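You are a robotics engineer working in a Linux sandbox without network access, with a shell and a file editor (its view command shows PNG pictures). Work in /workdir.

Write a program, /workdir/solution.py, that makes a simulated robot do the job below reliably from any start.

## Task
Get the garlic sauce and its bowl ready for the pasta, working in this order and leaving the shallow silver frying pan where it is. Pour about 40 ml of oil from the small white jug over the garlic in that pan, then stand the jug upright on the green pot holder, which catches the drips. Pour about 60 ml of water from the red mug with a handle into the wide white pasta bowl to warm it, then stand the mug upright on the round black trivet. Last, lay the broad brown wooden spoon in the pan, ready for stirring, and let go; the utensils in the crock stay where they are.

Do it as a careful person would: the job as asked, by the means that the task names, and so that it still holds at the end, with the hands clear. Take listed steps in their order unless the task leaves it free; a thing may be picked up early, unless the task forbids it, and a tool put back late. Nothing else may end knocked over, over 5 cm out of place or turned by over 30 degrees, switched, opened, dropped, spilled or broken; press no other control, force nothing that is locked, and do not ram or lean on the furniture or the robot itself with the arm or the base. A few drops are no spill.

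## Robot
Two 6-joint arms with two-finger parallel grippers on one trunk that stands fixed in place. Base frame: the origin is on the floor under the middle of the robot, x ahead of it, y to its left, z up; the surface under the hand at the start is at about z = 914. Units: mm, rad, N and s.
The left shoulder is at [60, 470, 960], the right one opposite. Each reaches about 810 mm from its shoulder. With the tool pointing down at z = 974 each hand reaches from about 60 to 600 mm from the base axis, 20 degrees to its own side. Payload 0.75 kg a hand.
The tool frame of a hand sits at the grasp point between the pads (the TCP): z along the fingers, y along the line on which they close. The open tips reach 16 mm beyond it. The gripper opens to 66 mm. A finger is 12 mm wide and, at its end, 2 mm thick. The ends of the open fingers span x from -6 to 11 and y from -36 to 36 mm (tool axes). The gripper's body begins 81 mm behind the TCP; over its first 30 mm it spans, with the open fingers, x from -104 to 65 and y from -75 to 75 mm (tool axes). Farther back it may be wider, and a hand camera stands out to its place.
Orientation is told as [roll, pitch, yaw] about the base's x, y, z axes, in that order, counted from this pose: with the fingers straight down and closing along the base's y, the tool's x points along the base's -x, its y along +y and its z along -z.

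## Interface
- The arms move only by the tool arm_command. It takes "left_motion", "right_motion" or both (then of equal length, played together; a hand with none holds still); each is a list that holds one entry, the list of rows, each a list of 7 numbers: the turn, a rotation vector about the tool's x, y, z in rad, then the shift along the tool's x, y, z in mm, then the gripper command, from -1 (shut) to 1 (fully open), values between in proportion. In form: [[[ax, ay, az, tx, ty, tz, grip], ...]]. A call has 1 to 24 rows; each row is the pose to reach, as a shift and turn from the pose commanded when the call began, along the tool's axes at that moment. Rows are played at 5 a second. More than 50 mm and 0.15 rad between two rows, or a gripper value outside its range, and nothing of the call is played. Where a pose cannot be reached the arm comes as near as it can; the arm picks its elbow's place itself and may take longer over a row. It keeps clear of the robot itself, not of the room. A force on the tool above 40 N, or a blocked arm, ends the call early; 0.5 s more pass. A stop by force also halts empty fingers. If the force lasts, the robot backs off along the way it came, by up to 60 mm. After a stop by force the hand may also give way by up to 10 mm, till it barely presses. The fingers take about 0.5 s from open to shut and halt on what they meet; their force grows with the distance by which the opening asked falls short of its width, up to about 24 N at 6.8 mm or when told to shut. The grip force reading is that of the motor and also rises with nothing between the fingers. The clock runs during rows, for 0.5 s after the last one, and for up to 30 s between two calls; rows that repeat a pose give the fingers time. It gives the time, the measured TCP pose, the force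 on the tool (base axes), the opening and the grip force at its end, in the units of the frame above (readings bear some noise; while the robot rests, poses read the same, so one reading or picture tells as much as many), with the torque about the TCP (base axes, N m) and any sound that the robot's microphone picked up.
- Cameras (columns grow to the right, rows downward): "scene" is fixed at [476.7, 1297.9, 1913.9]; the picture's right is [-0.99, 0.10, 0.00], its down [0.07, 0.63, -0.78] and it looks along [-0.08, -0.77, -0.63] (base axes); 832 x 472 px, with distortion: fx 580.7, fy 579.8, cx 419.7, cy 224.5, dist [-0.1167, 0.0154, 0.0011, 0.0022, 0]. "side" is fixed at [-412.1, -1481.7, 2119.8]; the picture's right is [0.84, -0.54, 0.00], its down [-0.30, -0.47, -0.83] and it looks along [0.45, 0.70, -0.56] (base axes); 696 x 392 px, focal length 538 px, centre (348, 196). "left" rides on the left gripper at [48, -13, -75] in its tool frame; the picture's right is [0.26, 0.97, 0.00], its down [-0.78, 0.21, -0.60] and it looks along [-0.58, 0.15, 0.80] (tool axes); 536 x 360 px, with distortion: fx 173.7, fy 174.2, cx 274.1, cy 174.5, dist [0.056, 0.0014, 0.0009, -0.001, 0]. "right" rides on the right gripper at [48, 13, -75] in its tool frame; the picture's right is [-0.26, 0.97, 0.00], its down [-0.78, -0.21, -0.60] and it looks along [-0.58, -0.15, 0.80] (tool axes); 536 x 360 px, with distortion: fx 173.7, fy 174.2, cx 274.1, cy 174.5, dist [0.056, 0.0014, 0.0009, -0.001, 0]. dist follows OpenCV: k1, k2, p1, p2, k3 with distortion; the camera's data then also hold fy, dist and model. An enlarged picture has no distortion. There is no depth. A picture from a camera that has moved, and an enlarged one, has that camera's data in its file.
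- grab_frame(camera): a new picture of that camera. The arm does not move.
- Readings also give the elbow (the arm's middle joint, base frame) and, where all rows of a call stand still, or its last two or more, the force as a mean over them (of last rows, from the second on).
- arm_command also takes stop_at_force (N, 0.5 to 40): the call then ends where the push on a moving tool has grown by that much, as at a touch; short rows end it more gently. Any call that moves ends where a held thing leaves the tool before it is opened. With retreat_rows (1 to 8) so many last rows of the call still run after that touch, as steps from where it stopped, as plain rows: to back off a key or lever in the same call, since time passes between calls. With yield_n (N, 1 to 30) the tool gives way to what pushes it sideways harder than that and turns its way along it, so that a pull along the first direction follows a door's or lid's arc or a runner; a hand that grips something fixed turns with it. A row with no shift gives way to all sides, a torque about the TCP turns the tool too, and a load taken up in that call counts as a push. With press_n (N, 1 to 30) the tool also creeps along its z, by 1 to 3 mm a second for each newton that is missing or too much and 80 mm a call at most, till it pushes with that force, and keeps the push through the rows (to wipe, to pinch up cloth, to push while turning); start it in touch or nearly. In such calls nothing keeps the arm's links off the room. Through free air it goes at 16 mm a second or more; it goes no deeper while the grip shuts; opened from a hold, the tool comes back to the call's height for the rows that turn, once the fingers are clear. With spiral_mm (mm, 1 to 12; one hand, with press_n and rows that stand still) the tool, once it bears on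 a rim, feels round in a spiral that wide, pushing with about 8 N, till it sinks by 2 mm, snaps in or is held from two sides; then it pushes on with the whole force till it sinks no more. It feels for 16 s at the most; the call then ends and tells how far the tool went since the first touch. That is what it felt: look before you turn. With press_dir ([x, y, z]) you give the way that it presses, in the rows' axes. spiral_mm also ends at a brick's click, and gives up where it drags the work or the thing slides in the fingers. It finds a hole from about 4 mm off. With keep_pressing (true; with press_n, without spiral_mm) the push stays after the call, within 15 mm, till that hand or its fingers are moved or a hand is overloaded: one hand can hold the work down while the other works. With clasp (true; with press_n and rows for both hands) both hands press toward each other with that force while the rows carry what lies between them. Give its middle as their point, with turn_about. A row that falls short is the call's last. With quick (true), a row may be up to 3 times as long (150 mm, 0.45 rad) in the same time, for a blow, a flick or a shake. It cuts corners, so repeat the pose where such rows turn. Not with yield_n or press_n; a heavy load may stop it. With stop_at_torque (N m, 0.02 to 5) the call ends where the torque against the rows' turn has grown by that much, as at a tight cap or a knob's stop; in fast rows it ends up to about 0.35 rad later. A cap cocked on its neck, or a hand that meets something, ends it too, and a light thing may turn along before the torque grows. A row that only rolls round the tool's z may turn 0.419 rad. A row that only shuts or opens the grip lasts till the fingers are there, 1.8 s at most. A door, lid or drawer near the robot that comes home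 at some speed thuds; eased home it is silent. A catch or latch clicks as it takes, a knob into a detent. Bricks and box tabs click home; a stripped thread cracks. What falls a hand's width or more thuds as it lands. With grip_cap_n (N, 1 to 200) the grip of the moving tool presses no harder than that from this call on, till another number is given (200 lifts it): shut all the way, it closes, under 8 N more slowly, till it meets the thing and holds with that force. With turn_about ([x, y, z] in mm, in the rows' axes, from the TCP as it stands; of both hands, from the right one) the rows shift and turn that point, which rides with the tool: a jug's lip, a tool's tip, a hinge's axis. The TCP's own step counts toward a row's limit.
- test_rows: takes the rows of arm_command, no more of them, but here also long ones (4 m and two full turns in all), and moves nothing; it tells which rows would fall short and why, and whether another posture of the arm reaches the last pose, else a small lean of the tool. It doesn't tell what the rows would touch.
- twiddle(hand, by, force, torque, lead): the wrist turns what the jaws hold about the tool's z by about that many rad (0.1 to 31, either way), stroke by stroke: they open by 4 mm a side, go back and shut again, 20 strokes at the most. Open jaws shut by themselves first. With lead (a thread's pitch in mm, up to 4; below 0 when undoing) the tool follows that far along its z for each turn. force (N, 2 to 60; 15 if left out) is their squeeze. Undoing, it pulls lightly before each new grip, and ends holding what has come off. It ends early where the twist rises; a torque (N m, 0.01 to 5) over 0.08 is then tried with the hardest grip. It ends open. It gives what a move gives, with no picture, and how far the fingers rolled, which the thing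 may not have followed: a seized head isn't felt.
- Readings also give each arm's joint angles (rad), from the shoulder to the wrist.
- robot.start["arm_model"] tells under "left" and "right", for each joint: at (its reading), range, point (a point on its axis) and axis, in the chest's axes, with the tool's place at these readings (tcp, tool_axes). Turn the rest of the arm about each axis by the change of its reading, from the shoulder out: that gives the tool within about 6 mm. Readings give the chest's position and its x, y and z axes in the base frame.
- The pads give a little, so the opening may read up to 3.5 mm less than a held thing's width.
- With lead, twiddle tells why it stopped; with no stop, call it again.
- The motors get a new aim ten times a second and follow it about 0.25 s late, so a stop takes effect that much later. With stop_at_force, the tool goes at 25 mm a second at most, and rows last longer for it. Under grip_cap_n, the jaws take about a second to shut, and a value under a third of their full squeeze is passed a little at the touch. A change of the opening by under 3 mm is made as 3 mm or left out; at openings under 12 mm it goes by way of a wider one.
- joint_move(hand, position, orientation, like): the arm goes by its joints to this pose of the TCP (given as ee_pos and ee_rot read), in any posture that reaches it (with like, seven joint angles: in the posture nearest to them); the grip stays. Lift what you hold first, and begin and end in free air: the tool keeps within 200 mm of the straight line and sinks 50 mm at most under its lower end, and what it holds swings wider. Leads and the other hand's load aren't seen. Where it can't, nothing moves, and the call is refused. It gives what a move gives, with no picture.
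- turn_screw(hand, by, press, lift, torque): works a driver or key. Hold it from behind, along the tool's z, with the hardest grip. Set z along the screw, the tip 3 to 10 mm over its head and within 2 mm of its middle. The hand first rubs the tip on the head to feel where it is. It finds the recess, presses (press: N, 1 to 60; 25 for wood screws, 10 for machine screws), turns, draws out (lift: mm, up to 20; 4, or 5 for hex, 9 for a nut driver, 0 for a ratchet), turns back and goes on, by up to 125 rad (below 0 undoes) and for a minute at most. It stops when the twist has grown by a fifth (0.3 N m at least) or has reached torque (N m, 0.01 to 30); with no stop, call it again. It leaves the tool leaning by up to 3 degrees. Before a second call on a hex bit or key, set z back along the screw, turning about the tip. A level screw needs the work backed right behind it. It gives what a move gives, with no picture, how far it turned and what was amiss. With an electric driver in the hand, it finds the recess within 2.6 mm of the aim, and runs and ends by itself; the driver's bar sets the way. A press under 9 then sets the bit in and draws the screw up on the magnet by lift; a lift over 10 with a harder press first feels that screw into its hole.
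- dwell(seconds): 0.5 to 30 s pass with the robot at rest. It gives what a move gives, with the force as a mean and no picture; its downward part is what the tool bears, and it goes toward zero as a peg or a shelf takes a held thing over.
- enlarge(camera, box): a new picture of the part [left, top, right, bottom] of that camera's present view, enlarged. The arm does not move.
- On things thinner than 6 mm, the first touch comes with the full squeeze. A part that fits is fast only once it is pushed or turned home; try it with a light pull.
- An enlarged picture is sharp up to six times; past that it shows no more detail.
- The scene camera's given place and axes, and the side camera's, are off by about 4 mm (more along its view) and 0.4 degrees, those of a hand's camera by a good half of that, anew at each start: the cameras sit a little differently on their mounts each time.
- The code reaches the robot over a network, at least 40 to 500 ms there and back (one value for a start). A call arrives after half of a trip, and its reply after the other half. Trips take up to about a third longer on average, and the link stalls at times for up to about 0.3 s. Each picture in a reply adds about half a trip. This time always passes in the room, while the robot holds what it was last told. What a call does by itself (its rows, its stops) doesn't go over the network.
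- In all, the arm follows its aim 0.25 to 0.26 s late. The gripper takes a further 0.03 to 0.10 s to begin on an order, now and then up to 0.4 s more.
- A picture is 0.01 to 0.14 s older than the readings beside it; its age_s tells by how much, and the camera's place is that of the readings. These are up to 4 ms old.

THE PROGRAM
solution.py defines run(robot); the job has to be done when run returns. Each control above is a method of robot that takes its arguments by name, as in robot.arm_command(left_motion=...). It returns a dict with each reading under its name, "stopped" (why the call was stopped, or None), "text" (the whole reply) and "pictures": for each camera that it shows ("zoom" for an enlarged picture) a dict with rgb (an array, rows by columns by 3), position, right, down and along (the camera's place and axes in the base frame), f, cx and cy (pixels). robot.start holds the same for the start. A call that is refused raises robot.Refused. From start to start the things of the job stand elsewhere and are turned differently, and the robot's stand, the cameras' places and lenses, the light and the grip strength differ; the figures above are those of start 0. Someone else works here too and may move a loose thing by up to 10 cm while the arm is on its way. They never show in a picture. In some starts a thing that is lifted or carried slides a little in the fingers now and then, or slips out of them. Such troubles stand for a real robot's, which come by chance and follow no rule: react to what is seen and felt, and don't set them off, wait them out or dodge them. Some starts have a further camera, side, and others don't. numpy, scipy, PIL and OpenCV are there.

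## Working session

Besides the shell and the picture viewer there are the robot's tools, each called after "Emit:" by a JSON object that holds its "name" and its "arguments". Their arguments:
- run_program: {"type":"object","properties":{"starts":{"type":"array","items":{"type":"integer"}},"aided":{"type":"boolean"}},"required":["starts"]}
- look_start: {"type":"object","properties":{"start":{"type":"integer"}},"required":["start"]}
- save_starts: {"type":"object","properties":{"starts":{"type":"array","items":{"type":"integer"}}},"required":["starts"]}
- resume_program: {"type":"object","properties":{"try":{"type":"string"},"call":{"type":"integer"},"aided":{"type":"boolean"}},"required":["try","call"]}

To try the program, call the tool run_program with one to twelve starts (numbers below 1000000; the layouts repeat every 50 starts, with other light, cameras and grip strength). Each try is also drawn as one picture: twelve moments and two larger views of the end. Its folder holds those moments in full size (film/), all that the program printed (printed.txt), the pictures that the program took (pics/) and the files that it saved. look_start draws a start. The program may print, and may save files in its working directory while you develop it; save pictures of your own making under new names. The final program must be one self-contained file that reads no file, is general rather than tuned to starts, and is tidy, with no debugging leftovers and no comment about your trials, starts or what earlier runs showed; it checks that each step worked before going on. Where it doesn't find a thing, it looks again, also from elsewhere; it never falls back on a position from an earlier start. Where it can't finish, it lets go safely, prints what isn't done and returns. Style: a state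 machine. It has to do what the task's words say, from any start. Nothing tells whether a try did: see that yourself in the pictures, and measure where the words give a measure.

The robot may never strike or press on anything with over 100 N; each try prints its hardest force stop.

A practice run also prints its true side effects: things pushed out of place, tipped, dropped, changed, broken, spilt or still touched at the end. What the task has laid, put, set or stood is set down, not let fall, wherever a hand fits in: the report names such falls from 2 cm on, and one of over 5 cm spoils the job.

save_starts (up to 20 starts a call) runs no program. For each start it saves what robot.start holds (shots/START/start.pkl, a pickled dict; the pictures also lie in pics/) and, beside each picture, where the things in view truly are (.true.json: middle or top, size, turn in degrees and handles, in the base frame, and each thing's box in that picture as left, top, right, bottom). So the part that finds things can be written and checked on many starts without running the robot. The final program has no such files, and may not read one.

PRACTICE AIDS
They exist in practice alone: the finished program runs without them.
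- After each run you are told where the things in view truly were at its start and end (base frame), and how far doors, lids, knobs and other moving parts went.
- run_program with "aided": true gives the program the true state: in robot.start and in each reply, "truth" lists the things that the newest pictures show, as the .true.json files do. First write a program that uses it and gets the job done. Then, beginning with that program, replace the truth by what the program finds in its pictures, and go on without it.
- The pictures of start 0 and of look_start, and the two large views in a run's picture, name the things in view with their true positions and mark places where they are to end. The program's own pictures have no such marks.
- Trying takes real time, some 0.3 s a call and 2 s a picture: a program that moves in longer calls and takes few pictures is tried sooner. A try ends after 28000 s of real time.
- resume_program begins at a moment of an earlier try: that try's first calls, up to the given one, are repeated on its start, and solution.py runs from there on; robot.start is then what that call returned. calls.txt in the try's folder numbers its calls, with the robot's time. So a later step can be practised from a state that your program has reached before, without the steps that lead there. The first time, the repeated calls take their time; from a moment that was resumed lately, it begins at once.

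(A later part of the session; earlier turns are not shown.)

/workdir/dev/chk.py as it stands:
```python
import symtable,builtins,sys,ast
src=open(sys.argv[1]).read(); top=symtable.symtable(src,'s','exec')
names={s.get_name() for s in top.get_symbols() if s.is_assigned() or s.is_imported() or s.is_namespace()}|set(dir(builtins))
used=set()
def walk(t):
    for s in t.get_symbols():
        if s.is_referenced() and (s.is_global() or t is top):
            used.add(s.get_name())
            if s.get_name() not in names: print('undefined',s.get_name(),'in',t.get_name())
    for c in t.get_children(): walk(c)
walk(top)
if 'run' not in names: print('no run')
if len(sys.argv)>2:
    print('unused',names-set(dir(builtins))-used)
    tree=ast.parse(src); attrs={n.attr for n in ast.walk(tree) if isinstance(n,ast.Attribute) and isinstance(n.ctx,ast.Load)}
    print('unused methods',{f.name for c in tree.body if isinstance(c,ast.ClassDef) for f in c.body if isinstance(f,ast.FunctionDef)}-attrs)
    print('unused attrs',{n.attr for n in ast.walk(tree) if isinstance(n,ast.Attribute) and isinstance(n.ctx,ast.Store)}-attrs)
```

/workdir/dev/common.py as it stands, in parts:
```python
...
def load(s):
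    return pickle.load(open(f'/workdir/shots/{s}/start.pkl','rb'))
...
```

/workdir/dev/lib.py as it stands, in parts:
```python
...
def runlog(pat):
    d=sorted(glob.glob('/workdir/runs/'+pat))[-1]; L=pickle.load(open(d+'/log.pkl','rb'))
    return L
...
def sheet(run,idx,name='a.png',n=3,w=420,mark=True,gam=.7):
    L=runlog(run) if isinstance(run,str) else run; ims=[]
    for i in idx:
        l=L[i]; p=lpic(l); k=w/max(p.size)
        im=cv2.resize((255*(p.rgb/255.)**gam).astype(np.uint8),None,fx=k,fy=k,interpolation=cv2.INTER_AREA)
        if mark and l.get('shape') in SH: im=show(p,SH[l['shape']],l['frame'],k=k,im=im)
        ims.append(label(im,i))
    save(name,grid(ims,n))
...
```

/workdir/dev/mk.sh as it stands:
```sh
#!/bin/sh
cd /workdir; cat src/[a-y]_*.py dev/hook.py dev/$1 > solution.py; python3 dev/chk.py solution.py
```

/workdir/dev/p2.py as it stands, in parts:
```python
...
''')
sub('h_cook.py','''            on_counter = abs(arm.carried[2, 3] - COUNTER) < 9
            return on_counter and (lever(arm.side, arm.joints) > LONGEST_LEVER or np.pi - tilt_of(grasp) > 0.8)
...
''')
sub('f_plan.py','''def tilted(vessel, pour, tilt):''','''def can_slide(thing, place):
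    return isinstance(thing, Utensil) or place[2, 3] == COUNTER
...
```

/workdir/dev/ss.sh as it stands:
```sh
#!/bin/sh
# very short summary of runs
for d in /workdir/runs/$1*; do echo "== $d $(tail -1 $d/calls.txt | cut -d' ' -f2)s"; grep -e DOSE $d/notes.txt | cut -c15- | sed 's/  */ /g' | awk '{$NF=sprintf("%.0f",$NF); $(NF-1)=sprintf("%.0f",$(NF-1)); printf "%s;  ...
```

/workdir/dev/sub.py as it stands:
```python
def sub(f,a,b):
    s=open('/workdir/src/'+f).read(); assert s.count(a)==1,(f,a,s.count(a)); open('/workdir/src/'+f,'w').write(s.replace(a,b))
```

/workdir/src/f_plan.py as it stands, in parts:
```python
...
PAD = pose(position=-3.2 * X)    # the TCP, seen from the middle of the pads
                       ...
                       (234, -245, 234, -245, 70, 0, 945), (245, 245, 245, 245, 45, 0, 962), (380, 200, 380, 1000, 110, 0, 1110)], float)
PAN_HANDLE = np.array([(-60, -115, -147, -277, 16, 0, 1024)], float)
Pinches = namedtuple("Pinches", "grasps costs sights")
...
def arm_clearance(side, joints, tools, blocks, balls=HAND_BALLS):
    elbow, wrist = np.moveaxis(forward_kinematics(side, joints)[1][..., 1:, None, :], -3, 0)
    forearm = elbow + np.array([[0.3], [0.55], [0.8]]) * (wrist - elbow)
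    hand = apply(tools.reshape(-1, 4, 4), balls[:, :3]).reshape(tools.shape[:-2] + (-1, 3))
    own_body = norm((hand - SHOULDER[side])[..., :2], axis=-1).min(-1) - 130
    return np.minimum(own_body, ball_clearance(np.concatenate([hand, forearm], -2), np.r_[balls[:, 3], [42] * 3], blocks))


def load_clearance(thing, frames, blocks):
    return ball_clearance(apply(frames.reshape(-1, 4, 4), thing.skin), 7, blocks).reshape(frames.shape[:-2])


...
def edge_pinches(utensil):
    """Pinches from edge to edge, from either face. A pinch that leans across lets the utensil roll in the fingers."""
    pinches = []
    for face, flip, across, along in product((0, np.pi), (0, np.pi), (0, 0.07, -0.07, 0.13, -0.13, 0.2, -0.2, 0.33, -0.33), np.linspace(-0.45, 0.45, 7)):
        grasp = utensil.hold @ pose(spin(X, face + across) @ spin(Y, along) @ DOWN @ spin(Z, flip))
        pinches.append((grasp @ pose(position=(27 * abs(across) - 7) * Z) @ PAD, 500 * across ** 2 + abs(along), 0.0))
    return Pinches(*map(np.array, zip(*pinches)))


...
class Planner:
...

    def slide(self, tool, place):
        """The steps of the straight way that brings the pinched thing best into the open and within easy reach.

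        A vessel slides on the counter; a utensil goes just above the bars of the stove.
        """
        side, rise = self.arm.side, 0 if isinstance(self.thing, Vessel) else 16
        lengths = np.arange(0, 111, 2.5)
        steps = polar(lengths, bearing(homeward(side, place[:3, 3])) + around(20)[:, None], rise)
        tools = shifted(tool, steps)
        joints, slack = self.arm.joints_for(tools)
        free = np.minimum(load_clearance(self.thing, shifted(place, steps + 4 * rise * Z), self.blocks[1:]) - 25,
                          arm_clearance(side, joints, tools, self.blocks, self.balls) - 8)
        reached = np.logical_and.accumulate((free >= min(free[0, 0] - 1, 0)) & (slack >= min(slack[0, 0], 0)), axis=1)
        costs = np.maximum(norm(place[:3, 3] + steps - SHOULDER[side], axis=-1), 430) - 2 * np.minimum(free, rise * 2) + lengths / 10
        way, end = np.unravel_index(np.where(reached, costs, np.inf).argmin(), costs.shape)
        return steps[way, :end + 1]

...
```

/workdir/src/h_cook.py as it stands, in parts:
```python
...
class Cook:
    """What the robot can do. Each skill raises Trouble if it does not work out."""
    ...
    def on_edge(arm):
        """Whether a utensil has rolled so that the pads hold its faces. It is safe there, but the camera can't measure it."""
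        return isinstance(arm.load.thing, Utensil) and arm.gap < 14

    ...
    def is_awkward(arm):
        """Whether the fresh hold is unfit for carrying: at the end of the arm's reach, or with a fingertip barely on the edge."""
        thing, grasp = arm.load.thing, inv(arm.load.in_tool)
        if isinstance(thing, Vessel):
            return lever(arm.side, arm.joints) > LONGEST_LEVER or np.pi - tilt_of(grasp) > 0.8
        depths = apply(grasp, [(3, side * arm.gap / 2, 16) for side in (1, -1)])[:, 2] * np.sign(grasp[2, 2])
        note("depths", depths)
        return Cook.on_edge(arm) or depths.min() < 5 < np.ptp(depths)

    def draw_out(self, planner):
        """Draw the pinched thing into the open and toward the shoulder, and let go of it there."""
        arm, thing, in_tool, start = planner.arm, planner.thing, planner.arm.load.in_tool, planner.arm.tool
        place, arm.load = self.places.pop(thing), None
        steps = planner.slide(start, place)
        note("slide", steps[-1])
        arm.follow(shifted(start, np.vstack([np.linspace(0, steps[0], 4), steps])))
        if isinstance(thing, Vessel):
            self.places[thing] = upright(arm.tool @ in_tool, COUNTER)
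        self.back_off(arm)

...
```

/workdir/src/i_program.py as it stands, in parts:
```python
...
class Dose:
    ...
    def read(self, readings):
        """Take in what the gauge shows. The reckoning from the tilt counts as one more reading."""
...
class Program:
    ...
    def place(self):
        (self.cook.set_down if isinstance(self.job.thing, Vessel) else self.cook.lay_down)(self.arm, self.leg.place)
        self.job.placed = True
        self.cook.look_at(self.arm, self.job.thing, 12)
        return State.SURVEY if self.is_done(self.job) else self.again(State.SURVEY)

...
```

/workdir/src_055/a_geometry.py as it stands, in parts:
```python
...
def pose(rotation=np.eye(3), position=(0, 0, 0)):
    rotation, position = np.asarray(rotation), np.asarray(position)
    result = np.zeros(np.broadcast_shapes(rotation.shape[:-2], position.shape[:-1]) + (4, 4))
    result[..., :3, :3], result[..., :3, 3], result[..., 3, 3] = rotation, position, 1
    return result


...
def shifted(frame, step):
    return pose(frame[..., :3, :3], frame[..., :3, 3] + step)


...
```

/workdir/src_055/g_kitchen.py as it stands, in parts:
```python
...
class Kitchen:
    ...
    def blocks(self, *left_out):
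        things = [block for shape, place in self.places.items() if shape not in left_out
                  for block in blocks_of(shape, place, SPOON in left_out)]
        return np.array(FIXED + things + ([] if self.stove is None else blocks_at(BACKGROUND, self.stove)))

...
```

```bash
cd /workdir; grep -h "depths\|slide" runs/056_start1{01,14,30,03,24}/notes.txt; sed -n '/examine spoon/,$p' runs/056_start102/notes.txt | grep -v "moved?\| lie " | cut -c1-170 | head -90
```

```text
 29   35 depths [ 7.99 12.04] 
 29   20 depths [ 9.41 12.54] 
 29   19 depths [11.33 14.56] 
 36   20 depths [3.61 6.81] 
 26   19 depths [13.98 10.62] 
 19   15 examine spoon [ 734.24 -553.85  939.  ] 0.552 0.914 [ 735.82 -553.62  938.36] [-0.38  0.01  0.92] #17
 19   15 STATE PLAN spoon 
 19   16 plan 1 0 inf None 
 19   16 plan 0.5 0 inf None 
 19   17 plan 0 0 57.026 right axis [-0.03 -0.32 -0.95] cam 108 place [ 663.43 -216.98  975.37] yaw 120 
 19   18 plan -0.5 0 23.988 right axis [-0.02 -0.2  -0.98] cam 107 place [ 628.32 -226.39  982.07] yaw 90 
 19   18 STATE APPROACH spoon 
 20   19 look spoon support 0.61 shift [ 0.25 -0.43  1.06 -1.51  0.48  1.11] #18
 20   19 STATE TAKE spoon 
 25   19 look spoon support 0.58 shift [ 0.14  0.02  0.01  0.52 -1.36  1.04] #19
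 25   19 miss [ 0.26  0.23  0.2  -0.23 -0.54 -1.67] [-1.3, 0.9, -7.9] 
 29   19 look spoon support 0.58 shift [ 0.08  0.41  0.14 -0.06  0.76  0.38] #20
 29   19 miss [ 0.21  0.08 -0.28  0.95  0.14  1.59] [-10.7, 1.0, -8.3] 
 32   19 STATE RECOVER spoon 
 33   19 STATE SURVEY spoon 
 36   22 STATE PLAN spoon 
 36   22 plan 1 0 inf None 
 36   23 plan 0.5 0 57.481 right axis [-0.03 -0.32 -0.95] cam 18 place [ 663.43 -216.98  975.37] yaw 120 
 36   24 plan 0 0 56.806 right axis [-0.03 -0.32 -0.95] cam 18 place [ 663.43 -216.98  975.37] yaw 120 
 36   25 plan -0.5 0 23.884 right axis [-0.02 -0.2  -0.98] cam 107 place [ 628.32 -226.39  982.07] yaw 90 
 36   25 STATE APPROACH spoon 
 38   25 look spoon support 0.61 shift [-0.43  0.98  0.74 -2.39  2.67 -0.83] #23
 38   25 STATE TAKE spoon 
 43   26 look spoon support 0.56 shift [-0.33  0.02 -0.2   0.62 -0.9   1.33] #24
 43   26 miss [-0.03 -0.35  0.13 -1.31  2.14 -3.56] [4.8, -1.7, 6.6] 
 47   26 look spoon support 0.59 shift [ 0.28  0.43  0.03  0.26 -1.12 -0.91] #25
 47   26 miss [ 1.16  0.44  0.34 -1.06 -2.93  4.84] [38.1, -2.8, 4.4] 
 51   26 look spoon support 0.60 shift [ 0.05  0.61  0.12  0.77 -0.72 -0.8 ] #26
 51   26 miss [ 0.14  0.01 -0.4  -1.01  1.62 -1.96] [-34.7, 2.3, -6.5] 
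 53   26 STATE RECOVER spoon 
 54   26 STATE RECOVER spoon 
 55   26 STATE RECOVER spoon 
 56   26 STATE SURVEY spoon 
 58   29 STATE PLAN spoon 
 58   30 plan 1 0 inf None 
 58   31 plan 0.5 0 57.289 right axis [-0.03 -0.32 -0.95] cam 18 place [ 663.43 -216.98  975.37] yaw 120 
 58   32 plan 0 0 56.614 right axis [-0.03 -0.32 -0.95] cam 18 place [ 663.43 -216.98  975.37] yaw 120 
 58   33 plan -0.5 0 55.939 right axis [-0.03 -0.32 -0.95] cam 18 place [ 663.43 -216.98  975.37] yaw 120 
 58   33 STATE APPROACH spoon 
 60   33 look spoon support 0.65 shift [ 0.41  0.62 -1.04 -1.69  3.32  0.23] #29
 60   33 STATE TAKE spoon 
 65   34 look spoon support 0.64 shift [ 0.04  0.08  0.05 -0.49  0.17  0.85] #30
 65   34 miss [ 0.65 -0.11  0.14 -2.39 -3.75 -4.09] [-23.0, 2.2, -2.4] 
 66   34 look spoon support 0.65 shift [-0.1  -0.26 -0.    0.08 -0.26 -0.51] #31
 66   34 miss [ 0.27 -0.    0.1  -0.13  0.49  0.16] [1.3, -0.6, -7.6] 
 70   34 look spoon support 0.65 shift [0.17 0.06 0.08 0.23 0.22 0.85] #32
 70   34 miss [ 0.2  -0.11  0.21  0.52 -3.56 -3.17] [-22.0, 0.1, -2.6] 
 74   34 look spoon support 0.65 shift [-0.06  0.02  0.07 -0.13 -0.31  0.02] #33
 74   34 miss [ 0.16  0.08  0.08 -0.16 -2.13 -2.54] [16.3, 0.5, -1.2] 
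 75   35 look spoon support 0.62 shift [ 0.04  0.07  0.34  0.23  0.2  -0.51] #34
 75   35 miss [-0.39 -0.35 -0.23 -0.95  1.91  6.84] [-35.3, 0.9, 4.3] 
 79   35 look spoon support 0.64 shift [0.01 0.08 0.09 0.63 0.18 0.3 ] #35
 79   35 miss [ 0.08  0.23 -0.46  2.13 -0.68  8.71] [-30.4, 1.9, -0.2] 
 83   35 look spoon support 0.64 shift [ 0.04 -0.14 -0.04 -0.23  0.02 -0.08] #36
 83   35 miss [ 0.51 -0.09  0.07 -0.02 -0.37  8.37] [-23.5, 2.2, 1.6] 
 86   35 look spoon support 0.64 shift [ 0.14 -0.07 -0.11  0.57 -0.48  0.22] #37
 86   35 miss [ 0.27 -0.28  0.42  0.71 -1.33  9.11] [-31.4, 0.7, -1.6] 
 87   35 gap 6.9 
 87   35 depths [ 0. -0.] 
 87   35 slide [-100.56  -19.84   16.  ] 
 91   35 STATE SURVEY spoon 
 96   41 examine spoon [ 660.47 -556.25  939.  ] 0.562 1.0 [ 654.91 -552.38  938.55] [0.35 0.13 0.93] #41
 96   41 STATE PLAN spoon 
 96   42 plan 1 0 inf None 
 96   43 plan 0.5 0 inf None 
 96   44 plan 0 0 inf None 
 96   45 plan -0.5 0 inf None 
 96   45 plan 1 0 inf None 
 96   45 plan 0.5 0 inf None 
 96   45 plan 0 0 inf None 
 96   45 plan -0.5 0 inf None 
 96   45 STATE RECOVER spoon 
 96   45 STATE SURVEY spoon 
 98   48 STATE PLAN spoon 
 98   49 plan 1 0 inf None 
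 98   50 plan 0.5 0 inf None 
 98   51 plan 0 0 inf None 
 98   52 plan -0.5 0 inf None 
 98   52 plan 1 0 inf None 
 98   52 plan 0.5 0 inf None 
 98   52 plan 0 0 inf None 
 98   52 plan -0.5 0 inf None 
 98   52 STATE RECOVER spoon 
 98   52 STATE SURVEY spoon 
 98   55 STATE PLAN spoon 
 98   56 plan 1 0 inf None 
 98   56 plan 0.5 0 inf None 
 98   57 plan 0 0 inf None 
 98   58 plan -0.5 0 inf None 
 98   58 plan 1 0 inf None 
```

```bash
cd /workdir/dev; cat > p3.py <<'EOF'
from sub import sub
sub('f_plan.py','''        pinches.append((grasp @ pose(position=(27 * abs(across) - 7) * Z) @ PAD, 500 * across ** 2 + abs(along), 0.0))''',
'''        pinches.append((grasp @ pose(position=(27 * abs(across) - 7) * Z) @ PAD, min(500 * across ** 2, 21) + abs(along), 0.0))''')
sub('h_cook.py','''        return Cook.on_edge(arm) or depths.min() < 5 < np.ptp(depths)''','''        return depths.min() < 5 < np.ptp(depths) and not Cook.on_edge(arm)''')
sub('f_plan.py','''    def slide(self, tool, place):''','''    def slide(self, tool, place, front):''')
sub('f_plan.py','''        A vessel slides on the counter; a utensil goes just above the bars of the stove.
''','''        A vessel slides on the counter, a utensil goes just above the bars of the stove; both stay behind the front edge.
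''')
sub('f_plan.py','''np.arange(0, 111, 2.5)
''','''np.arange(0, 131, 2.5)
''')
sub('f_plan.py','''        free = np.minimum(load_clearance(self.thing, shifted(place, steps + 4 * rise * Z), self.blocks[1:]) - 25,
                          arm_clearance(side, joints, tools, self.blocks, self.balls) - 8)
''','''        free = np.min([load_clearance(self.thing, shifted(place, steps + 4 * rise * Z), self.blocks[1:]) - 25,
                       arm_clearance(side, joints, tools, self.blocks, self.balls) - 8, place[0, 3] + steps[..., 0] - front - 55], 0)
''')
sub('h_cook.py','''planner.slide(start, place)''','''planner.slide(start, place, self.kitchen.stove[0, 3] - FRONT_EDGE)''')
sub('f_plan.py','''PAN_HANDLE = np.array''','''FRONT_EDGE = 187    # from the pan's middle to the worktop's edge
PAN_HANDLE = np.array''')
EOF
python p3.py; grep -h "STATE\|slide" ../runs/052_start2/notes.txt | awk '{printf "%s:%s ", $1, substr($4,1,3)}' ; echo; cat t67.py | head -20; python - <<'EOF'
import pickle,numpy as np
M=pickle.load(open('/workdir/runs/052_start2/moves.pkl','rb'))
t=[m['read']['t'] for m in M]
N=open('/workdir/runs/052_start2/notes.txt').read().split('\n')
for l in N:
    if 'STATE' in l:
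        k=int(l.split()[0]); print('%.0f/%s'%(t[k-1] if k else 0,l.split()[1]),l.split()[3][:4],end='; ')
EOF
```

```text
0:CAL 17:SUR 17:PLA 17:APP 19:TAK 29:PLA 29:CAR 32:PLA 42:SUR 46:PLA 46:APP 50:TAK 58:PLA 58:CAR 61:GAU 64:POU 67:GAU 71:PLA 71:CAR 73:PLA 82:SUR 86:PLA 86:APP 90:TAK 98:PLA 98:CAR 101:PLA 110:SUR 112:PLA 112:APP 114:TAK 124:SUR 126:PLA 126:APP 128:TAK 143:SUR 145:PLA 145:APP 147:TAK 159:PLA 159:CAR 163:GAU 166:POU 170:GAU 173:POU 176:GAU 180:PLA 180:CAR 183:PLA 192:SUR 196:PLA 196:APP 198:TAK 203:PLA 203:CAR 207:PLA 217:SUR 222:PLA 222:APP 223:TAK 248:PLA 248:CAR 252:PLA 256:SUR 258:PLA 258:REC 258:SUR 258:PLA 258:REC 258:SUR 258:PLA 258:REC 258:SUR 258:PLA 258:REC 258:SUR 258:PLA 258:REC 258:SUR 258:PLA 258:REC 258:SUR 258:PLA 258:REC 258:SUR 258:PLA 258:REC 258:SUR 258:PLA 258:REC 258:SUR 258:PLA 258:GIV 
from lib import *
for d in sorted(glob.glob('/workdir/runs/'+sys.argv[1])):
    M=pickle.load(open(d+'/moves.pkl','rb')); n=0
    for k,(a,m) in enumerate(zip(M,M[1:])):
        if m['read']['stopped'] and n<int(sys.argv[2]):
            n+=1; side='left' if 'left_motion' in m['args'] else 'right'
            r=np.array(m['args'][side+'_motion'][0]); T=m['before'][side]@pose(rot(r[:,:3]),r[:,3:6]); Q=inverse_kinematics(side,np.concatenate([m['before'][side][None],T]),np.zeros(6))[0]
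            q0,q=(np.delete(x['read'][side+'_joint angles'],2) for x in (a,m)); row=int(m['read']['stopped'].split()[3])
            print(d[-7:],k+1,'row',row,'from',q0[[1,2,4]],a['read'][side+'_contact_force'],'to',q[[1,2,4]],m['read'][side+'_contact_force'],'dt %.1f'%(m['read']['t']-a['read']['t']))
            for j in (1,2,4): print('     ',np.round((Q[:row+2,j]-q0[j])*1000).astype(int))
0/0 CALI; 57/4 SURV; 57/14 PLAN; 57/29 APPR; 90/30 TAKE; 118/32 PLAN; 118/42 CARR; 143/46 PLAC; 167/48 SURV; 176/51 PLAN; 176/63 APPR; 200/64 TAKE; 221/66 PLAN; 221/73 CARR; 241/74 GAUG; 256/75 POUR; 270/76 GAUG; 287/78 PLAN; 287/80 CARR; 301/83 PLAC; 322/84 SURV; 331/87 PLAN; 331/89 APPR; 345/90 TAKE; 364/92 PLAN; 364/92 CARR; 378/95 PLAC; 399/96 SURV; 405/99 PLAN; 405/108 APPR; 422/108 TAKE; 456/110 SURV; 460/114 PLAN; 460/119 APPR; 475/120 TAKE; 514/123 SURV; 519/126 PLAN; 519/130 APPR; 532/131 TAKE; 558/134 PLAN; 558/140 CARR; 584/141 GAUG; 597/142 POUR; 617/144 GAUG; 628/145 POUR; 644/147 GAUG; 661/148 PLAN; 661/153 CARR; 682/154 PLAC; 702/157 SURV; 712/161 PLAN; 712/162 APPR; 723/163 TAKE; 740/166 PLAN; 740/166 CARR; 761/167 PLAC; 789/169 SURV; 806/177 PLAN; 806/181 APPR; 817/181 TAKE; 870/184 PLAN; 870/185 CARR; 891/187 PLAC; 906/188 SURV; 911/192 PLAN; 911/195 RECO; 911/195 SURV; 911/199 PLAN; 911/202 RECO; 911/202 SURV; 911/206 PLAN; 911/209 RECO; 911/209 SURV; 911/213 PLAN; 911/217 RECO; 911/217 SURV; 911/221 PLAN; 911/224 RECO; 911/224 SURV; 911/228 PLAN; 911/231 RECO; 911/231 SURV; 911/235 PLAN; 911/238 RECO; 911/238 SURV; 911/242 PLAN; 911/245 RECO; 911/245 SURV; 911/249 PLAN; 911/252 RECO; 911/252 SURV; 911/256 PLAN; 911/260 GIVE; 
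```

```bash
cd /workdir; dev/mk.sh none.py
```

```text
(no output)
```

Emit:
{"name": "run_program", "arguments": {"starts": [102,120,121,122,123,126,127,128]}}

```text
start 102: the program ran to its end; ended at 898 s after 469 calls; force stops 0; side effects: none; picture: runs/057_start102/film.png
truly, at the start (base frame, mm): milk jug middle [548.0, 123.0, 964.0], turned 178.0 degrees; frying pan middle [579.0, -242.0, 978.0], turned -118.0 degrees; pot holder middle [560.0, 280.0, 920.0], turned -90.0 degrees; mug middle [711.0, 120.0, 961.0], turned 13.0 degrees; pasta bowl middle [559.0, 560.0, 936.0], turned -108.0 degrees; trivet middle [760.0, 280.0, 923.0], turned -90.0 degrees; wooden spoon middle [738.0, -544.0, 943.0], turned -90.0 degrees; front right burner knob middle [453.0, -569.0, 838.0], turned to 0.0 degrees (shut 0.0, open 165.0); oven knob middle [453.0, -367.0, 838.0], turned to 0.0 degrees (shut 0.0, open 265.0); back right burner knob middle [453.0, -669.0, 838.0], turned to 0.0 degrees (shut 0.0, open 165.0); burner grate middle [622.0, -588.0, 922.0], turned -90.0 degrees
truly, at the end (base frame, mm): milk jug middle [536.0, 279.0, 974.0], turned 165.0 degrees; frying pan middle [579.0, -242.0, 978.0], turned -118.0 degrees; pot holder middle [561.0, 279.0, 920.0], turned -90.0 degrees; mug middle [721.0, 299.0, 979.0], turned 132.0 degrees; pasta bowl middle [559.0, 560.0, 936.0], turned -108.0 degrees; trivet middle [760.0, 280.0, 923.0], turned -90.0 degrees; wooden spoon middle [637.0, -212.0, 970.0], turned -74.0 degrees
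truly, parts that move: front right burner knob turns from 0 (shut) to 165 (open) degrees: 0 at the start, 0 to 0 on the way, 0 at the end; oven knob turns from 0 (shut) to 265 (open) degrees: 0 at the start, 0 to 0 on the way, 0 at the end; back right burner knob turns from 0 (shut) to 165 (open) degrees: 0 at the start, 0 to 0 on the way, 0 at the end; front left burner knob turns from 0 (shut) to 165 (open) degrees: 0 at the start, 0 to 0 on the way, 0 at the end; back left burner knob turns from 0 (shut) to 165 (open) degrees: 0 at the start, 0 to 0 on the way, 0 at the end; top drawer slides from 0 (shut) to 575 (open) mm: 0 at the start, 0 to 0 on the way, 0 at the end; second drawer slides from 0 (shut) to 575 (open) mm: 0 at the start, 0 to 0 on the way, 0 at the end

start 120: the program ran to its end; ended at 425 s after 248 calls; force stops 0; side effects: none; picture: runs/057_start120/film.png
truly, at the start (base frame, mm): milk jug middle [404.0, 221.0, 964.0], turned 166.0 degrees; frying pan middle [429.0, -142.0, 978.0], turned -118.0 degrees; pot holder middle [410.0, 380.0, 920.0], turned -90.0 degrees; mug middle [571.0, 210.0, 961.0], turned -7.0 degrees; pasta bowl middle [410.0, 697.0, 936.0], turned -64.0 degrees; trivet middle [610.0, 380.0, 923.0], turned -90.0 degrees; wooden spoon middle [588.0, -444.0, 943.0], turned -90.0 degrees; burner grate middle [472.0, -488.0, 922.0], turned -90.0 degrees; front right burner knob middle [303.0, -469.0, 838.0], turned to 0.0 degrees (shut 0.0, open 165.0); back right burner knob middle [303.0, -569.0, 838.0], turned to 0.0 degrees (shut 0.0, open 165.0); oven knob middle [303.0, -267.0, 838.0], turned to 0.0 degrees (shut 0.0, open 265.0); back left burner knob middle [303.0, 35.0, 838.0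], turned to 0.0 degrees (shut 0.0, open 165.0); stock pot lid middle [699.0, -488.0, 1094.0], turned 0.0 degrees; burner grate middle [472.0, -50.0, 922.0], turned -90.0 degrees; stock pot middle [699.0, -488.0, 1003.0], turned 0.0 degrees; front left burner knob middle [303.0, -65.0, 838.0], turned to 0.0 degrees (shut 0.0, open 165.0)
truly, at the end (base frame, mm): milk jug middle [413.0, 363.0, 975.0], turned -59.0 degrees; frying pan middle [429.0, -142.0, 978.0], turned -118.0 degrees; pot holder middle [410.0, 379.0, 920.0], turned -90.0 degrees; mug middle [629.0, 361.0, 979.0], turned -61.0 degrees; pasta bowl middle [410.0, 697.0, 936.0], turned -64.0 degrees; trivet middle [610.0, 380.0, 923.0], turned -90.0 degrees; wooden spoon middle [519.0, 12.0, 973.0], turned 60.0 degrees
truly, parts that move: front right burner knob turns from 0 (shut) to 165 (open) degrees: 0 at the start, 0 to 0 on the way, 0 at the end; back right burner knob turns from 0 (shut) to 165 (open) degrees: 0 at the start, 0 to 0 on the way, 0 at the end; oven knob turns from 0 (shut) to 265 (open) degrees: 0 at the start, 0 to 0 on the way, 0 at the end; back left burner knob turns from 0 (shut) to 165 (open) degrees: 0 at the start, 0 to 0 on the way, 0 at the end; front left burner knob turns from 0 (shut) to 165 (open) degrees: 0 at the start, 0 to 0 on the way, 0 at the end

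start 121: the program ran to its end; ended at 454 s after 252 calls; force stops 0; side effects: none; picture: runs/057_start121/film.png
truly, at the start (base frame, mm): milk jug middle [423.0, 221.0, 964.0], turned -2.0 degrees; frying pan middle [479.0, -142.0, 978.0], turned -118.0 degrees; pot holder middle [460.0, 380.0, 920.0], turned -90.0 degrees; mug middle [580.0, 202.0, 961.0], turned -90.0 degrees; pasta bowl middle [494.0, 621.0, 936.0], turned 176.0 degrees; trivet middle [660.0, 380.0, 923.0], turned -90.0 degrees; wooden spoon middle [638.0, -444.0, 943.0], turned -90.0 degrees; burner grate middle [522.0, -488.0, 922.0], turned -90.0 degrees; front right burner knob middle [353.0, -469.0, 838.0], turned to 0.0 degrees (shut 0.0, open 165.0); back right burner knob middle [353.0, -569.0, 838.0], turned to 0.0 degrees (shut 0.0, open 165.0); oven knob middle [353.0, -267.0, 838.0], turned to 0.0 degrees (shut 0.0, open 265.0); back left burner knob middle [353.0, 35.0, 838.0], turned to 0.0 degrees (shut 0.0, open 165.0)
truly, at the end (base frame, mm): milk jug middle [460.0, 365.0, 975.0], turned -42.0 degrees; frying pan middle [479.0, -142.0, 978.0], turned -118.0 degrees; pot holder middle [461.0, 379.0, 920.0], turned -90.0 degrees; mug middle [630.0, 368.0, 979.0], turned -76.0 degrees; pasta bowl middle [494.0, 621.0, 936.0], turned 176.0 degrees; trivet middle [660.0, 380.0, 923.0], turned -90.0 degrees; wooden spoon middle [574.0, -120.0, 973.0], turned -61.0 degrees; back right burner knob middle [353.0, -569.0, 838.0], turned to 0.0 degrees (shut 0.0, open 165.0)
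truly, parts that move: front right burner knob turns from 0 (shut) to 165 (open) degrees: 0 at the start, 0 to 0 on the way, 0 at the end; back right burner knob turns from 0 (shut) to 165 (open) degrees: 0 at the start, 0 to 0 on the way, 0 at the end; oven knob turns from 0 (shut) to 265 (open) degrees: 0 at the start, 0 to 0 on the way, 0 at the end; back left burner knob turns from 0 (shut) to 165 (open) degrees: 0 at the start, 0 to 0 on the way, 0 at the end; front left burner knob turns from 0 (shut) to 165 (open) degrees: 0 at the start, 0 to 0 on the way, 0 at the end

start 122: the program ran to its end; ended at 455 s after 257 calls; force stops 0; side effects: none; picture: runs/057_start122/film.png
truly, at the start (base frame, mm): milk jug middle [346.0, 202.0, 964.0], turned -96.0 degrees; frying pan middle [429.0, -142.0, 978.0], turned -118.0 degrees; pot holder middle [410.0, 380.0, 920.0], turned -90.0 degrees; mug middle [593.0, 205.0, 961.0], turned 10.0 degrees; pasta bowl middle [421.0, 635.0, 936.0], turned -14.0 degrees; trivet middle [610.0, 380.0, 923.0], turned -90.0 degrees; wooden spoon middle [588.0, -444.0, 943.0], turned -90.0 degrees; burner grate middle [472.0, -488.0, 922.0], turned -90.0 degrees; front right burner knob middle [303.0, -469.0, 838.0], turned to 0.0 degrees (shut 0.0, open 165.0); back right burner knob middle [303.0, -569.0, 838.0], turned to 0.0 degrees (shut 0.0, open 165.0); oven knob middle [303.0, -267.0, 838.0], turned to 0.0 degrees (shut 0.0, open 265.0); stock pot lid middle [699.0, -488.0, 1094.0], turned 0.0 degrees; stock pot middle [699.0, -488.0, 1003.0], turned 0.0 degrees; back left burner knob middle [303.0, 35.0, 838.0], turned to 0.0 degrees (shut 0.0, open 165.0)
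truly, at the end (base frame, mm): milk jug middle [413.0, 366.0, 975.0], turned -43.0 degrees; frying pan middle [429.0, -142.0, 978.0], turned -118.0 degrees; pot holder middle [410.0, 380.0, 920.0], turned -90.0 degrees; mug middle [628.0, 386.0, 979.0], turned 29.0 degrees; pasta bowl middle [421.0, 635.0, 936.0], turned -14.0 degrees; trivet middle [610.0, 380.0, 923.0], turned -90.0 degrees; wooden spoon middle [512.0, 9.0, 972.0], turned 60.0 degrees
truly, parts that move: front right burner knob turns from 0 (shut) to 165 (open) degrees: 0 at the start, 0 to 0 on the way, 0 at the end; back right burner knob turns from 0 (shut) to 165 (open) degrees: 0 at the start, 0 to 0 on the way, 0 at the end; oven knob turns from 0 (shut) to 265 (open) degrees: 0 at the start, 0 to 0 on the way, 0 at the end; back left burner knob turns from 0 (shut) to 165 (open) degrees: 0 at the start, 0 to 0 on the way, 0 at the end; front left burner knob turns from 0 (shut) to 165 (open) degrees: 0 at the start, 0 to 0 on the way, 0 at the end; second drawer slides from 0 (shut) to 575 (open) mm: 0 at the start, 0 to 0 on the way, 0 at the end

start 123: the program ran to its end; ended at 375 s after 245 calls; force stops 0; side effects: none; picture: runs/057_start123/film.png
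truly, at the start (base frame, mm): milk jug middle [352.0, 159.0, 964.0], turned -151.0 degrees; frying pan middle [429.0, -192.0, 978.0], turned -118.0 degrees; pot holder middle [410.0, 330.0, 920.0], turned -90.0 degrees; mug middle [571.0, 153.0, 961.0], turned -167.0 degrees; pasta bowl middle [417.0, 673.0, 936.0], turned -170.0 degrees; trivet middle [610.0, 330.0, 923.0], turned -90.0 degrees; wooden spoon middle [588.0, -494.0, 943.0], turned -90.0 degrees; burner grate middle [472.0, -538.0, 922.0], turned -90.0 degrees; front right burner knob middle [303.0, -519.0, 838.0], turned to 0.0 degrees (shut 0.0, open 165.0); back right burner knob middle [303.0, -619.0, 838.0], turned to 0.0 degrees (shut 0.0, open 165.0); oven knob middle [303.0, -317.0, 838.0], turned to 0.0 degrees (shut 0.0, open 265.0); stock pot lid middle [699.0, -538.0, 1094.0], turned 0.0 degrees; back left burner knob middle [303.0, -15.0, 838.0], turned to 0.0 degrees (shut 0.0, open 165.0); stock pot middle [699.0, -538.0, 1003.0], turned 0.0 degrees; burner grate middle [472.0, -100.0, 922.0], turned -90.0 degrees
truly, at the end (base frame, mm): milk jug middle [410.0, 320.0, 975.0], turned -59.0 degrees; frying pan middle [429.0, -192.0, 978.0], turned -118.0 degrees; pot holder middle [410.0, 330.0, 920.0], turned -90.0 degrees; mug middle [593.0, 321.0, 979.0], turned -151.0 degrees; pasta bowl middle [417.0, 673.0, 936.0], turned -170.0 degrees; trivet middle [610.0, 330.0, 923.0], turned -90.0 degrees; wooden spoon middle [522.0, -169.0, 973.0], turned -59.0 degrees; back right burner knob middle [303.0, -619.0, 838.0], turned to 0.0 degrees (shut 0.0, open 165.0); front right burner knob middle [303.0, -519.0, 838.0], turned to 0.0 degrees (shut 0.0, open 165.0)
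truly, parts that move: front right burner knob turns from 0 (shut) to 165 (open) degrees: 0 at the start, 0 to 0 on the way, 0 at the end; back right burner knob turns from 0 (shut) to 165 (open) degrees: 0 at the start, 0 to 0 on the way, 0 at the end; oven knob turns from 0 (shut) to 265 (open) degrees: 0 at the start, 0 to 0 on the way, 0 at the end; back left burner knob turns from 0 (shut) to 165 (open) degrees: 0 at the start, 0 to 0 on the way, 0 at the end; hood light knob turns from 0 (shut) to 90 (open) degrees: 90 at the start, 90 to 90 on the way, 90 at the end; front left burner knob turns from 0 (shut) to 165 (open) degrees: 0 at the start, 0 to 0 on the way, 0 at the end; top drawer slides from 0 (shut) to 575 (open) mm: 0 at the start, 0 to 0 on the way, 0 at the end; second drawer slides from 0 (shut) to 575 (open) mm: 0 at the start, 0 to 0 on the way, 0 at the end

start 126: the program ran to its end; ended at 478 s after 249 calls; force stops 0; side effects: none; picture: runs/057_start126/film.png
truly, at the start (base frame, mm): milk jug middle [372.0, 100.0, 964.0], turned -87.0 degrees; frying pan middle [379.0, -242.0, 978.0], turned -118.0 degrees; pot holder middle [360.0, 280.0, 920.0], turned -90.0 degrees; mug middle [519.0, 116.0, 961.0], turned -162.0 degrees; pasta bowl middle [380.0, 548.0, 936.0], turned -77.0 degrees; trivet middle [560.0, 280.0, 923.0], turned -90.0 degrees; wooden spoon middle [538.0, -544.0, 943.0], turned -90.0 degrees; burner grate middle [422.0, -588.0, 922.0], turned -90.0 degrees; oven knob middle [253.0, -367.0, 838.0], turned to 0.0 degrees (shut 0.0, open 265.0); front right burner knob middle [253.0, -569.0, 838.0], turned to 0.0 degrees (shut 0.0, open 165.0); stock pot lid middle [649.0, -588.0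, 1094.0], turned 0.0 degrees; back right burner knob middle [253.0, -669.0, 838.0], turned to 0.0 degrees (shut 0.0, open 165.0); back left burner knob middle [253.0, -65.0, 838.0], turned to 0.0 degrees (shut 0.0, open 165.0); stock pot middle [649.0, -588.0, 1003.0], turned 0.0 degrees; burner grate middle [422.0, -150.0, 922.0], turned -90.0 degrees; spoon rest middle [661.0, -398.0, 930.0], turned -1.0 degrees
truly, at the end (base frame, mm): milk jug middle [357.0, 259.0, 975.0], turned -61.0 degrees; frying pan middle [379.0, -242.0, 978.0], turned -118.0 degrees; pot holder middle [362.0, 279.0, 920.0], turned -90.0 degrees; mug middle [536.0, 268.0, 979.0], turned -151.0 degrees; pasta bowl middle [380.0, 548.0, 936.0], turned -77.0 degrees; trivet middle [560.0, 280.0, 923.0], turned -90.0 degrees; wooden spoon middle [460.0, -215.0, 972.0], turned -59.0 degrees; back right burner knob middle [253.0, -669.0, 838.0], turned to 0.0 degrees (shut 0.0, open 165.0); front right burner knob middle [253.0, -569.0, 838.0], turned to 0.0 degrees (shut 0.0, open 165.0); burner grate middle [424.0, -588.0, 922.0], turned -91.0 degrees
truly, parts that move: oven knob turns from 0 (shut) to 265 (open) degrees: 0 at the start, 0 to 0 on the way, 0 at the end; front right burner knob turns from 0 (shut) to 165 (open) degrees: 0 at the start, 0 to 0 on the way, 0 at the end; back right burner knob turns from 0 (shut) to 165 (open) degrees: 0 at the start, 0 to 0 on the way, 0 at the end; back left burner knob turns from 0 (shut) to 165 (open) degrees: 0 at the start, 0 to 0 on the way, 0 at the end; front left burner knob turns from 0 (shut) to 165 (open) degrees: 0 at the start, 0 to 0 on the way, 0 at the end

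start 127: the simulator could not run this start; take another

start 128: the program ran to its end; ended at 491 s after 267 calls; force stops 0; side effects: none; picture: runs/057_start128/film.png
truly, at the start (base frame, mm): milk jug middle [397.0, 173.0, 964.0], turned 176.0 degrees; frying pan middle [429.0, -192.0, 978.0], turned -118.0 degrees; pot holder middle [410.0, 330.0, 920.0], turned -90.0 degrees; mug middle [580.0, 158.0, 961.0], turned -18.0 degrees; pasta bowl middle [415.0, 610.0, 936.0], turned -96.0 degrees; trivet middle [610.0, 330.0, 923.0], turned -90.0 degrees; wooden spoon middle [588.0, -494.0, 943.0], turned -90.0 degrees; burner grate middle [472.0, -538.0, 922.0], turned -90.0 degrees; front right burner knob middle [303.0, -519.0, 838.0], turned to 0.0 degrees (shut 0.0, open 165.0); back right burner knob middle [303.0, -619.0, 838.0], turned to 0.0 degrees (shut 0.0, open 165.0); oven knob middle [303.0, -317.0, 838.0], turned to 0.0 degrees (shut 0.0, open 265.0); stock pot lid middle [699.0, -538.0, 1094.0], turned 0.0 degrees; back left burner knob middle [303.0, -15.0, 838.0], turned to 0.0 degrees (shut 0.0, open 165.0); stock pot middle [699.0, -538.0, 1003.0], turned 0.0 degrees
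truly, at the end (base frame, mm): milk jug middle [403.0, 313.0, 975.0], turned -59.0 degrees; frying pan middle [429.0, -192.0, 978.0], turned -118.0 degrees; pot holder middle [410.0, 330.0, 920.0], turned -90.0 degrees; mug middle [621.0, 334.0, 979.0], turned 29.0 degrees; pasta bowl middle [415.0, 610.0, 936.0], turned -96.0 degrees; trivet middle [610.0, 330.0, 923.0], turned -90.0 degrees; wooden spoon middle [591.0, -493.0, 942.0], turned -91.0 degrees; back right burner knob middle [303.0, -619.0, 838.0], turned to 0.0 degrees (shut 0.0, open 165.0); front right burner knob middle [303.0, -519.0, 838.0], turned to 0.0 degrees (shut 0.0, open 165.0)
truly, parts that move: front right burner knob turns from 0 (shut) to 165 (open) degrees: 0 at the start, 0 to 0 on the way, 0 at the end; back right burner knob turns from 0 (shut) to 165 (open) degrees: 0 at the start, 0 to 0 on the way, 0 at the end; oven knob turns from 0 (shut) to 265 (open) degrees: 0 at the start, 0 to 0 on the way, 0 at the end; back left burner knob turns from 0 (shut) to 165 (open) degrees: 0 at the start, 0 to 0 on the way, 0 at the end; front left burner knob turns from 0 (shut) to 165 (open) degrees: 0 at the start, 0 to 0 on the way, 0 at the end; second drawer slides from 0 (shut) to 575 (open) mm: 0 at the start, 0 to 0 on the way, 0 at the end
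TAKE: the spoon is not where it was
PLAN: no way was found for the spoon
PLAN: no way was found for the spoon
PLAN: no way was found for the spoon
PLAN: no way was found for the spoon
PLAN: no way was found for the spoon
PLAN: no way was found for the spoon
PLAN: no way was found for the spoon
PLAN: no way was found for the spoon
PLAN: no way was found for the spoon
Not done: the spoon is not known to rest on the pan.
```

```bash
cd /workdir; dev/ss.sh 057 0; sed -n '/examine spoon/,$p' runs/057_start128/notes.txt | grep -v "moved?\| lie " | cut -c1-170 | head -42
```

```text
== /workdir/runs/057_start102 897.5s
[88. 88.5 87.5] 0 4; [51. 50.5 50. ] 37 2; [45.5 45. 44. ] 43 0; [89.5 89.5 89.5] 0 12; [32. 32.5 33. ] 57 7; [31. 31.5 32. ] 58 10; [29. 28. 24.5] 61 10; 
== /workdir/runs/057_start120 424.9s
[87.5 85. 86. ] 0 4; [51.5 48. 48. ] 37 4; [43.5 42.5 39.5] 43 3; [93. 95. 94.] 0 12; [50.5 48.5 46.5] 47 16; [36.5 34.5 31.5] 60 16; 
== /workdir/runs/057_start121 453.7s
[92. nan 88.5] 0 4; [59.5 55.5 55. ] 34 5; [50.5 45.5 46.5] 42 1; [110. 110.5 109.5] 0 12; [64. 63. 61.5] 48 13; [37. 37.5 30.5] 73 -4; 
== /workdir/runs/057_start122 455.1s
[76.5 73. 70.5] 0 4; [36.5 35. 38. ] 36 2; [33.5 30. 31. ] 42 2; [104. 103. 102.5] 0 12; [53. 52.5 52. ] 51 13; [44.5 44. 42.5] 59 11; 
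== /workdir/runs/057_start123 374.6s
[98. 96. 92.5] 0 4; [63.5 60.5 63.5] 34 4; [56.5 51.5 49.5] 42 3; [112.5 112. 113. ] 0 12; [71.5 70. 70. ] 42 17; [50. 51. 48.] 62 11; 
== /workdir/runs/057_start126 477.8s
[99.5 98. 95.5] 0 4; [65.5 64. 61.5] 34 6; [55.5 51.5 50.5] 44 3; [111.5 111. 111. ] 0 12; [58.5 58.5 61. ] 51 8; [47.5 46.5 47.5] 64 3; 
== /workdir/runs/057_start127 s
[86.5 83. 80.5] 0 4; [50. 47.5 46. ] 35 3; [44. 39. 40.] 42 3; 
== /workdir/runs/057_start128 490.4s
[ 97.5 101.5 98. ] 0 4; [66.5 66. 63.5] 35 4; [58.5 58. 55. ] 43 4; [121.5 121. 121.5] 0 12; [70. 70. 71.] 51 8; [57.5 59.5 56.5] 63 6; 
109  108 examine spoon [ 573.07 -484.89  958.69] 0.498 0.959 [ 576.71 -480.43  951.61] [-0.39  0.25  0.89] #109
109  108 STATE PLAN spoon 
109  109 plan 1 0 4.34 right axis [-0.01 -0.07 -1.  ] cam 104 place [ 509.52 -165.53  975.37] yaw 120 
109  109 STATE APPROACH spoon 
110  109 look spoon support 0.40 shift [ 0.31 -0.58  3.92  4.6  -5.51 -9.01] #110
110  109 STATE PLAN spoon 
110  111 plan 1 0 10.324 right axis [-0.01 -0.13 -0.99] cam 19 place [ 509.52 -165.53  975.37] yaw 120 
110  112 plan 0.5 0 2.322 right axis [ 0. -0. -1.] cam 18 place [ 509.52 -165.53  975.37] yaw 120 
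110  112 STATE APPROACH spoon 
111  113 look spoon support 0.62 shift [ 2.28 -1.68 -0.14 -0.16  5.64 10.18] #111
111  113 STATE TAKE spoon 
113  113 look spoon support 0.63 shift [0.26 1.49 0.33 0.15 2.95 1.14] #112
113  113 miss [-0.89 -0.11 -0.56 -1.82 -2.52 -2.42] [2.2, 1.1, 6.1] 
115  113 look spoon support 0.62 shift [ 0.04  1.14  0.41  0.5   2.26 -0.16] #113
115  113 miss [-0.75 -0.17 -0.71 -2.05  0.07 -0.82] [-0.8, -0.1, -5.1] 
119  113 look spoon support 0.40 shift [ 0.27  0.73 -0.08  1.53  5.11 -0.03] #114
119  113 miss [-1.13  0.2  -0.27 -5.    1.57  3.02] [8.3, 2.0, -4.6] 
123  113 look spoon support 0.26 shift [0.15 0.97 0.04 2.22 1.54 1.72] #115
123  113 STATE RECOVER spoon 
124  113 STATE SURVEY spoon 
129  118 examine spoon [ 584.24 -487.85  939.  ] 0.612 0.988 [ 585.28 -489.42  940.27] [-0.05 -0.03  1.  ] #119
129  118 STATE PLAN spoon 
129  120 plan 1 0 inf None 
129  121 plan 0.5 0 inf None 
129  122 plan 0 0 inf None 
129  124 plan -0.5 0 inf None 
129  124 plan 1 0 inf None 
129  124 plan 0.5 0 inf None 
129  124 plan 0 0 inf None 
129  124 plan -0.5 0 inf None 
129  124 STATE RECOVER spoon 
129  124 STATE SURVEY spoon 
131  126 STATE PLAN spoon 
131  127 plan 1 0 inf None 
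131  129 plan 0.5 0 inf None 
131  130 plan 0 0 inf None 
131  131 plan -0.5 0 inf None 
131  131 plan 1 0 inf None 
131  131 plan 0.5 0 inf None 
131  131 plan 0 0 inf None 
131  132 plan -0.5 0 inf None 
131  132 STATE RECOVER spoon tail: cannot open '/workdir/runs/057_start127/calls.txt' for reading: No such file or directory
```

```bash
cd /workdir/dev; python -c "
from lib import *
sheet('057_start128',[109,110,111,112,114,119],n=3,w=520)
L=runlog('057_start128')
for k in (109,110,111,112,114,119): print(k,L[k]['frame'][:3].ravel(),L[k]['pose'][:3,3])
"; grep -n "PEAK\|DOSE\|gauge" ../runs/057_start121/notes.txt | tail -14 | cut -c1-120
```

```text
109 [   0.14   -0.91   -0.39  576.71    0.97    0.04    0.25 -480.43   -0.21   -0.41    0.89  951.61] [ 377.63 -425.41 1250.04]
110 [   0.07   -0.91   -0.41  581.32    0.98   -0.02    0.22 -485.94   -0.21   -0.42    0.88  942.6 ] [ 504.43 -320.39 1144.56]
111 [   0.08   -0.9    -0.44  581.15    0.98   -0.      0.18 -480.31   -0.16   -0.44    0.88  952.78] [ 478.66 -416.09 1138.91]
112 [   0.07   -0.91   -0.42  581.3     0.98   -0.      0.18 -477.36   -0.16   -0.42    0.89  953.92] [ 517.04 -436.92 1065.67]
114 [   0.06   -0.92   -0.39  583.34    0.99   -0.01    0.17 -470.     -0.16   -0.39    0.91  953.73] [ 545.3  -443.03 1023.7 ]
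119 [   0.05   -1.     -0.05  585.28    1.      0.05   -0.03 -489.42    0.03   -0.05    1.    940.27] [ 376.84 -425.77 1249.98]
112: 76   41 gauge 42 0.202 110.0 0.229 #74
114: 77   41 gauge 52 0.434 162.0 0.232 #76
116: 78   41 gauge 62 0.647 108.0 0.255 #78
117: 78   41 DOSE [110.  110.5 109.5] 0.0 12 
122: 82  143 PEAK 72.652 72.473 0.851 
125: 83  143 gauge 42 0.524 64.0 0.238 #85
127: 84  143 gauge 52 0.719 63.0 0.329 #87
129: 85  144 gauge 62 0.878 61.5 0.334 #89
130: 85  144 DOSE [64.  63.  61.5] 47.75 13.454 
135: 88  145 PEAK 75.215 74.16 0.701 
138: 89  145 gauge 42 0.564 35.5 0.591 #96
140: 90  145 gauge 52 0.833 36.5 0.571 #98
142: 91  146 gauge 62 1.043 28.0 0.395 #100
143: 91  146 DOSE [37.  37.5 30.5] 73.0 -4.396 
```

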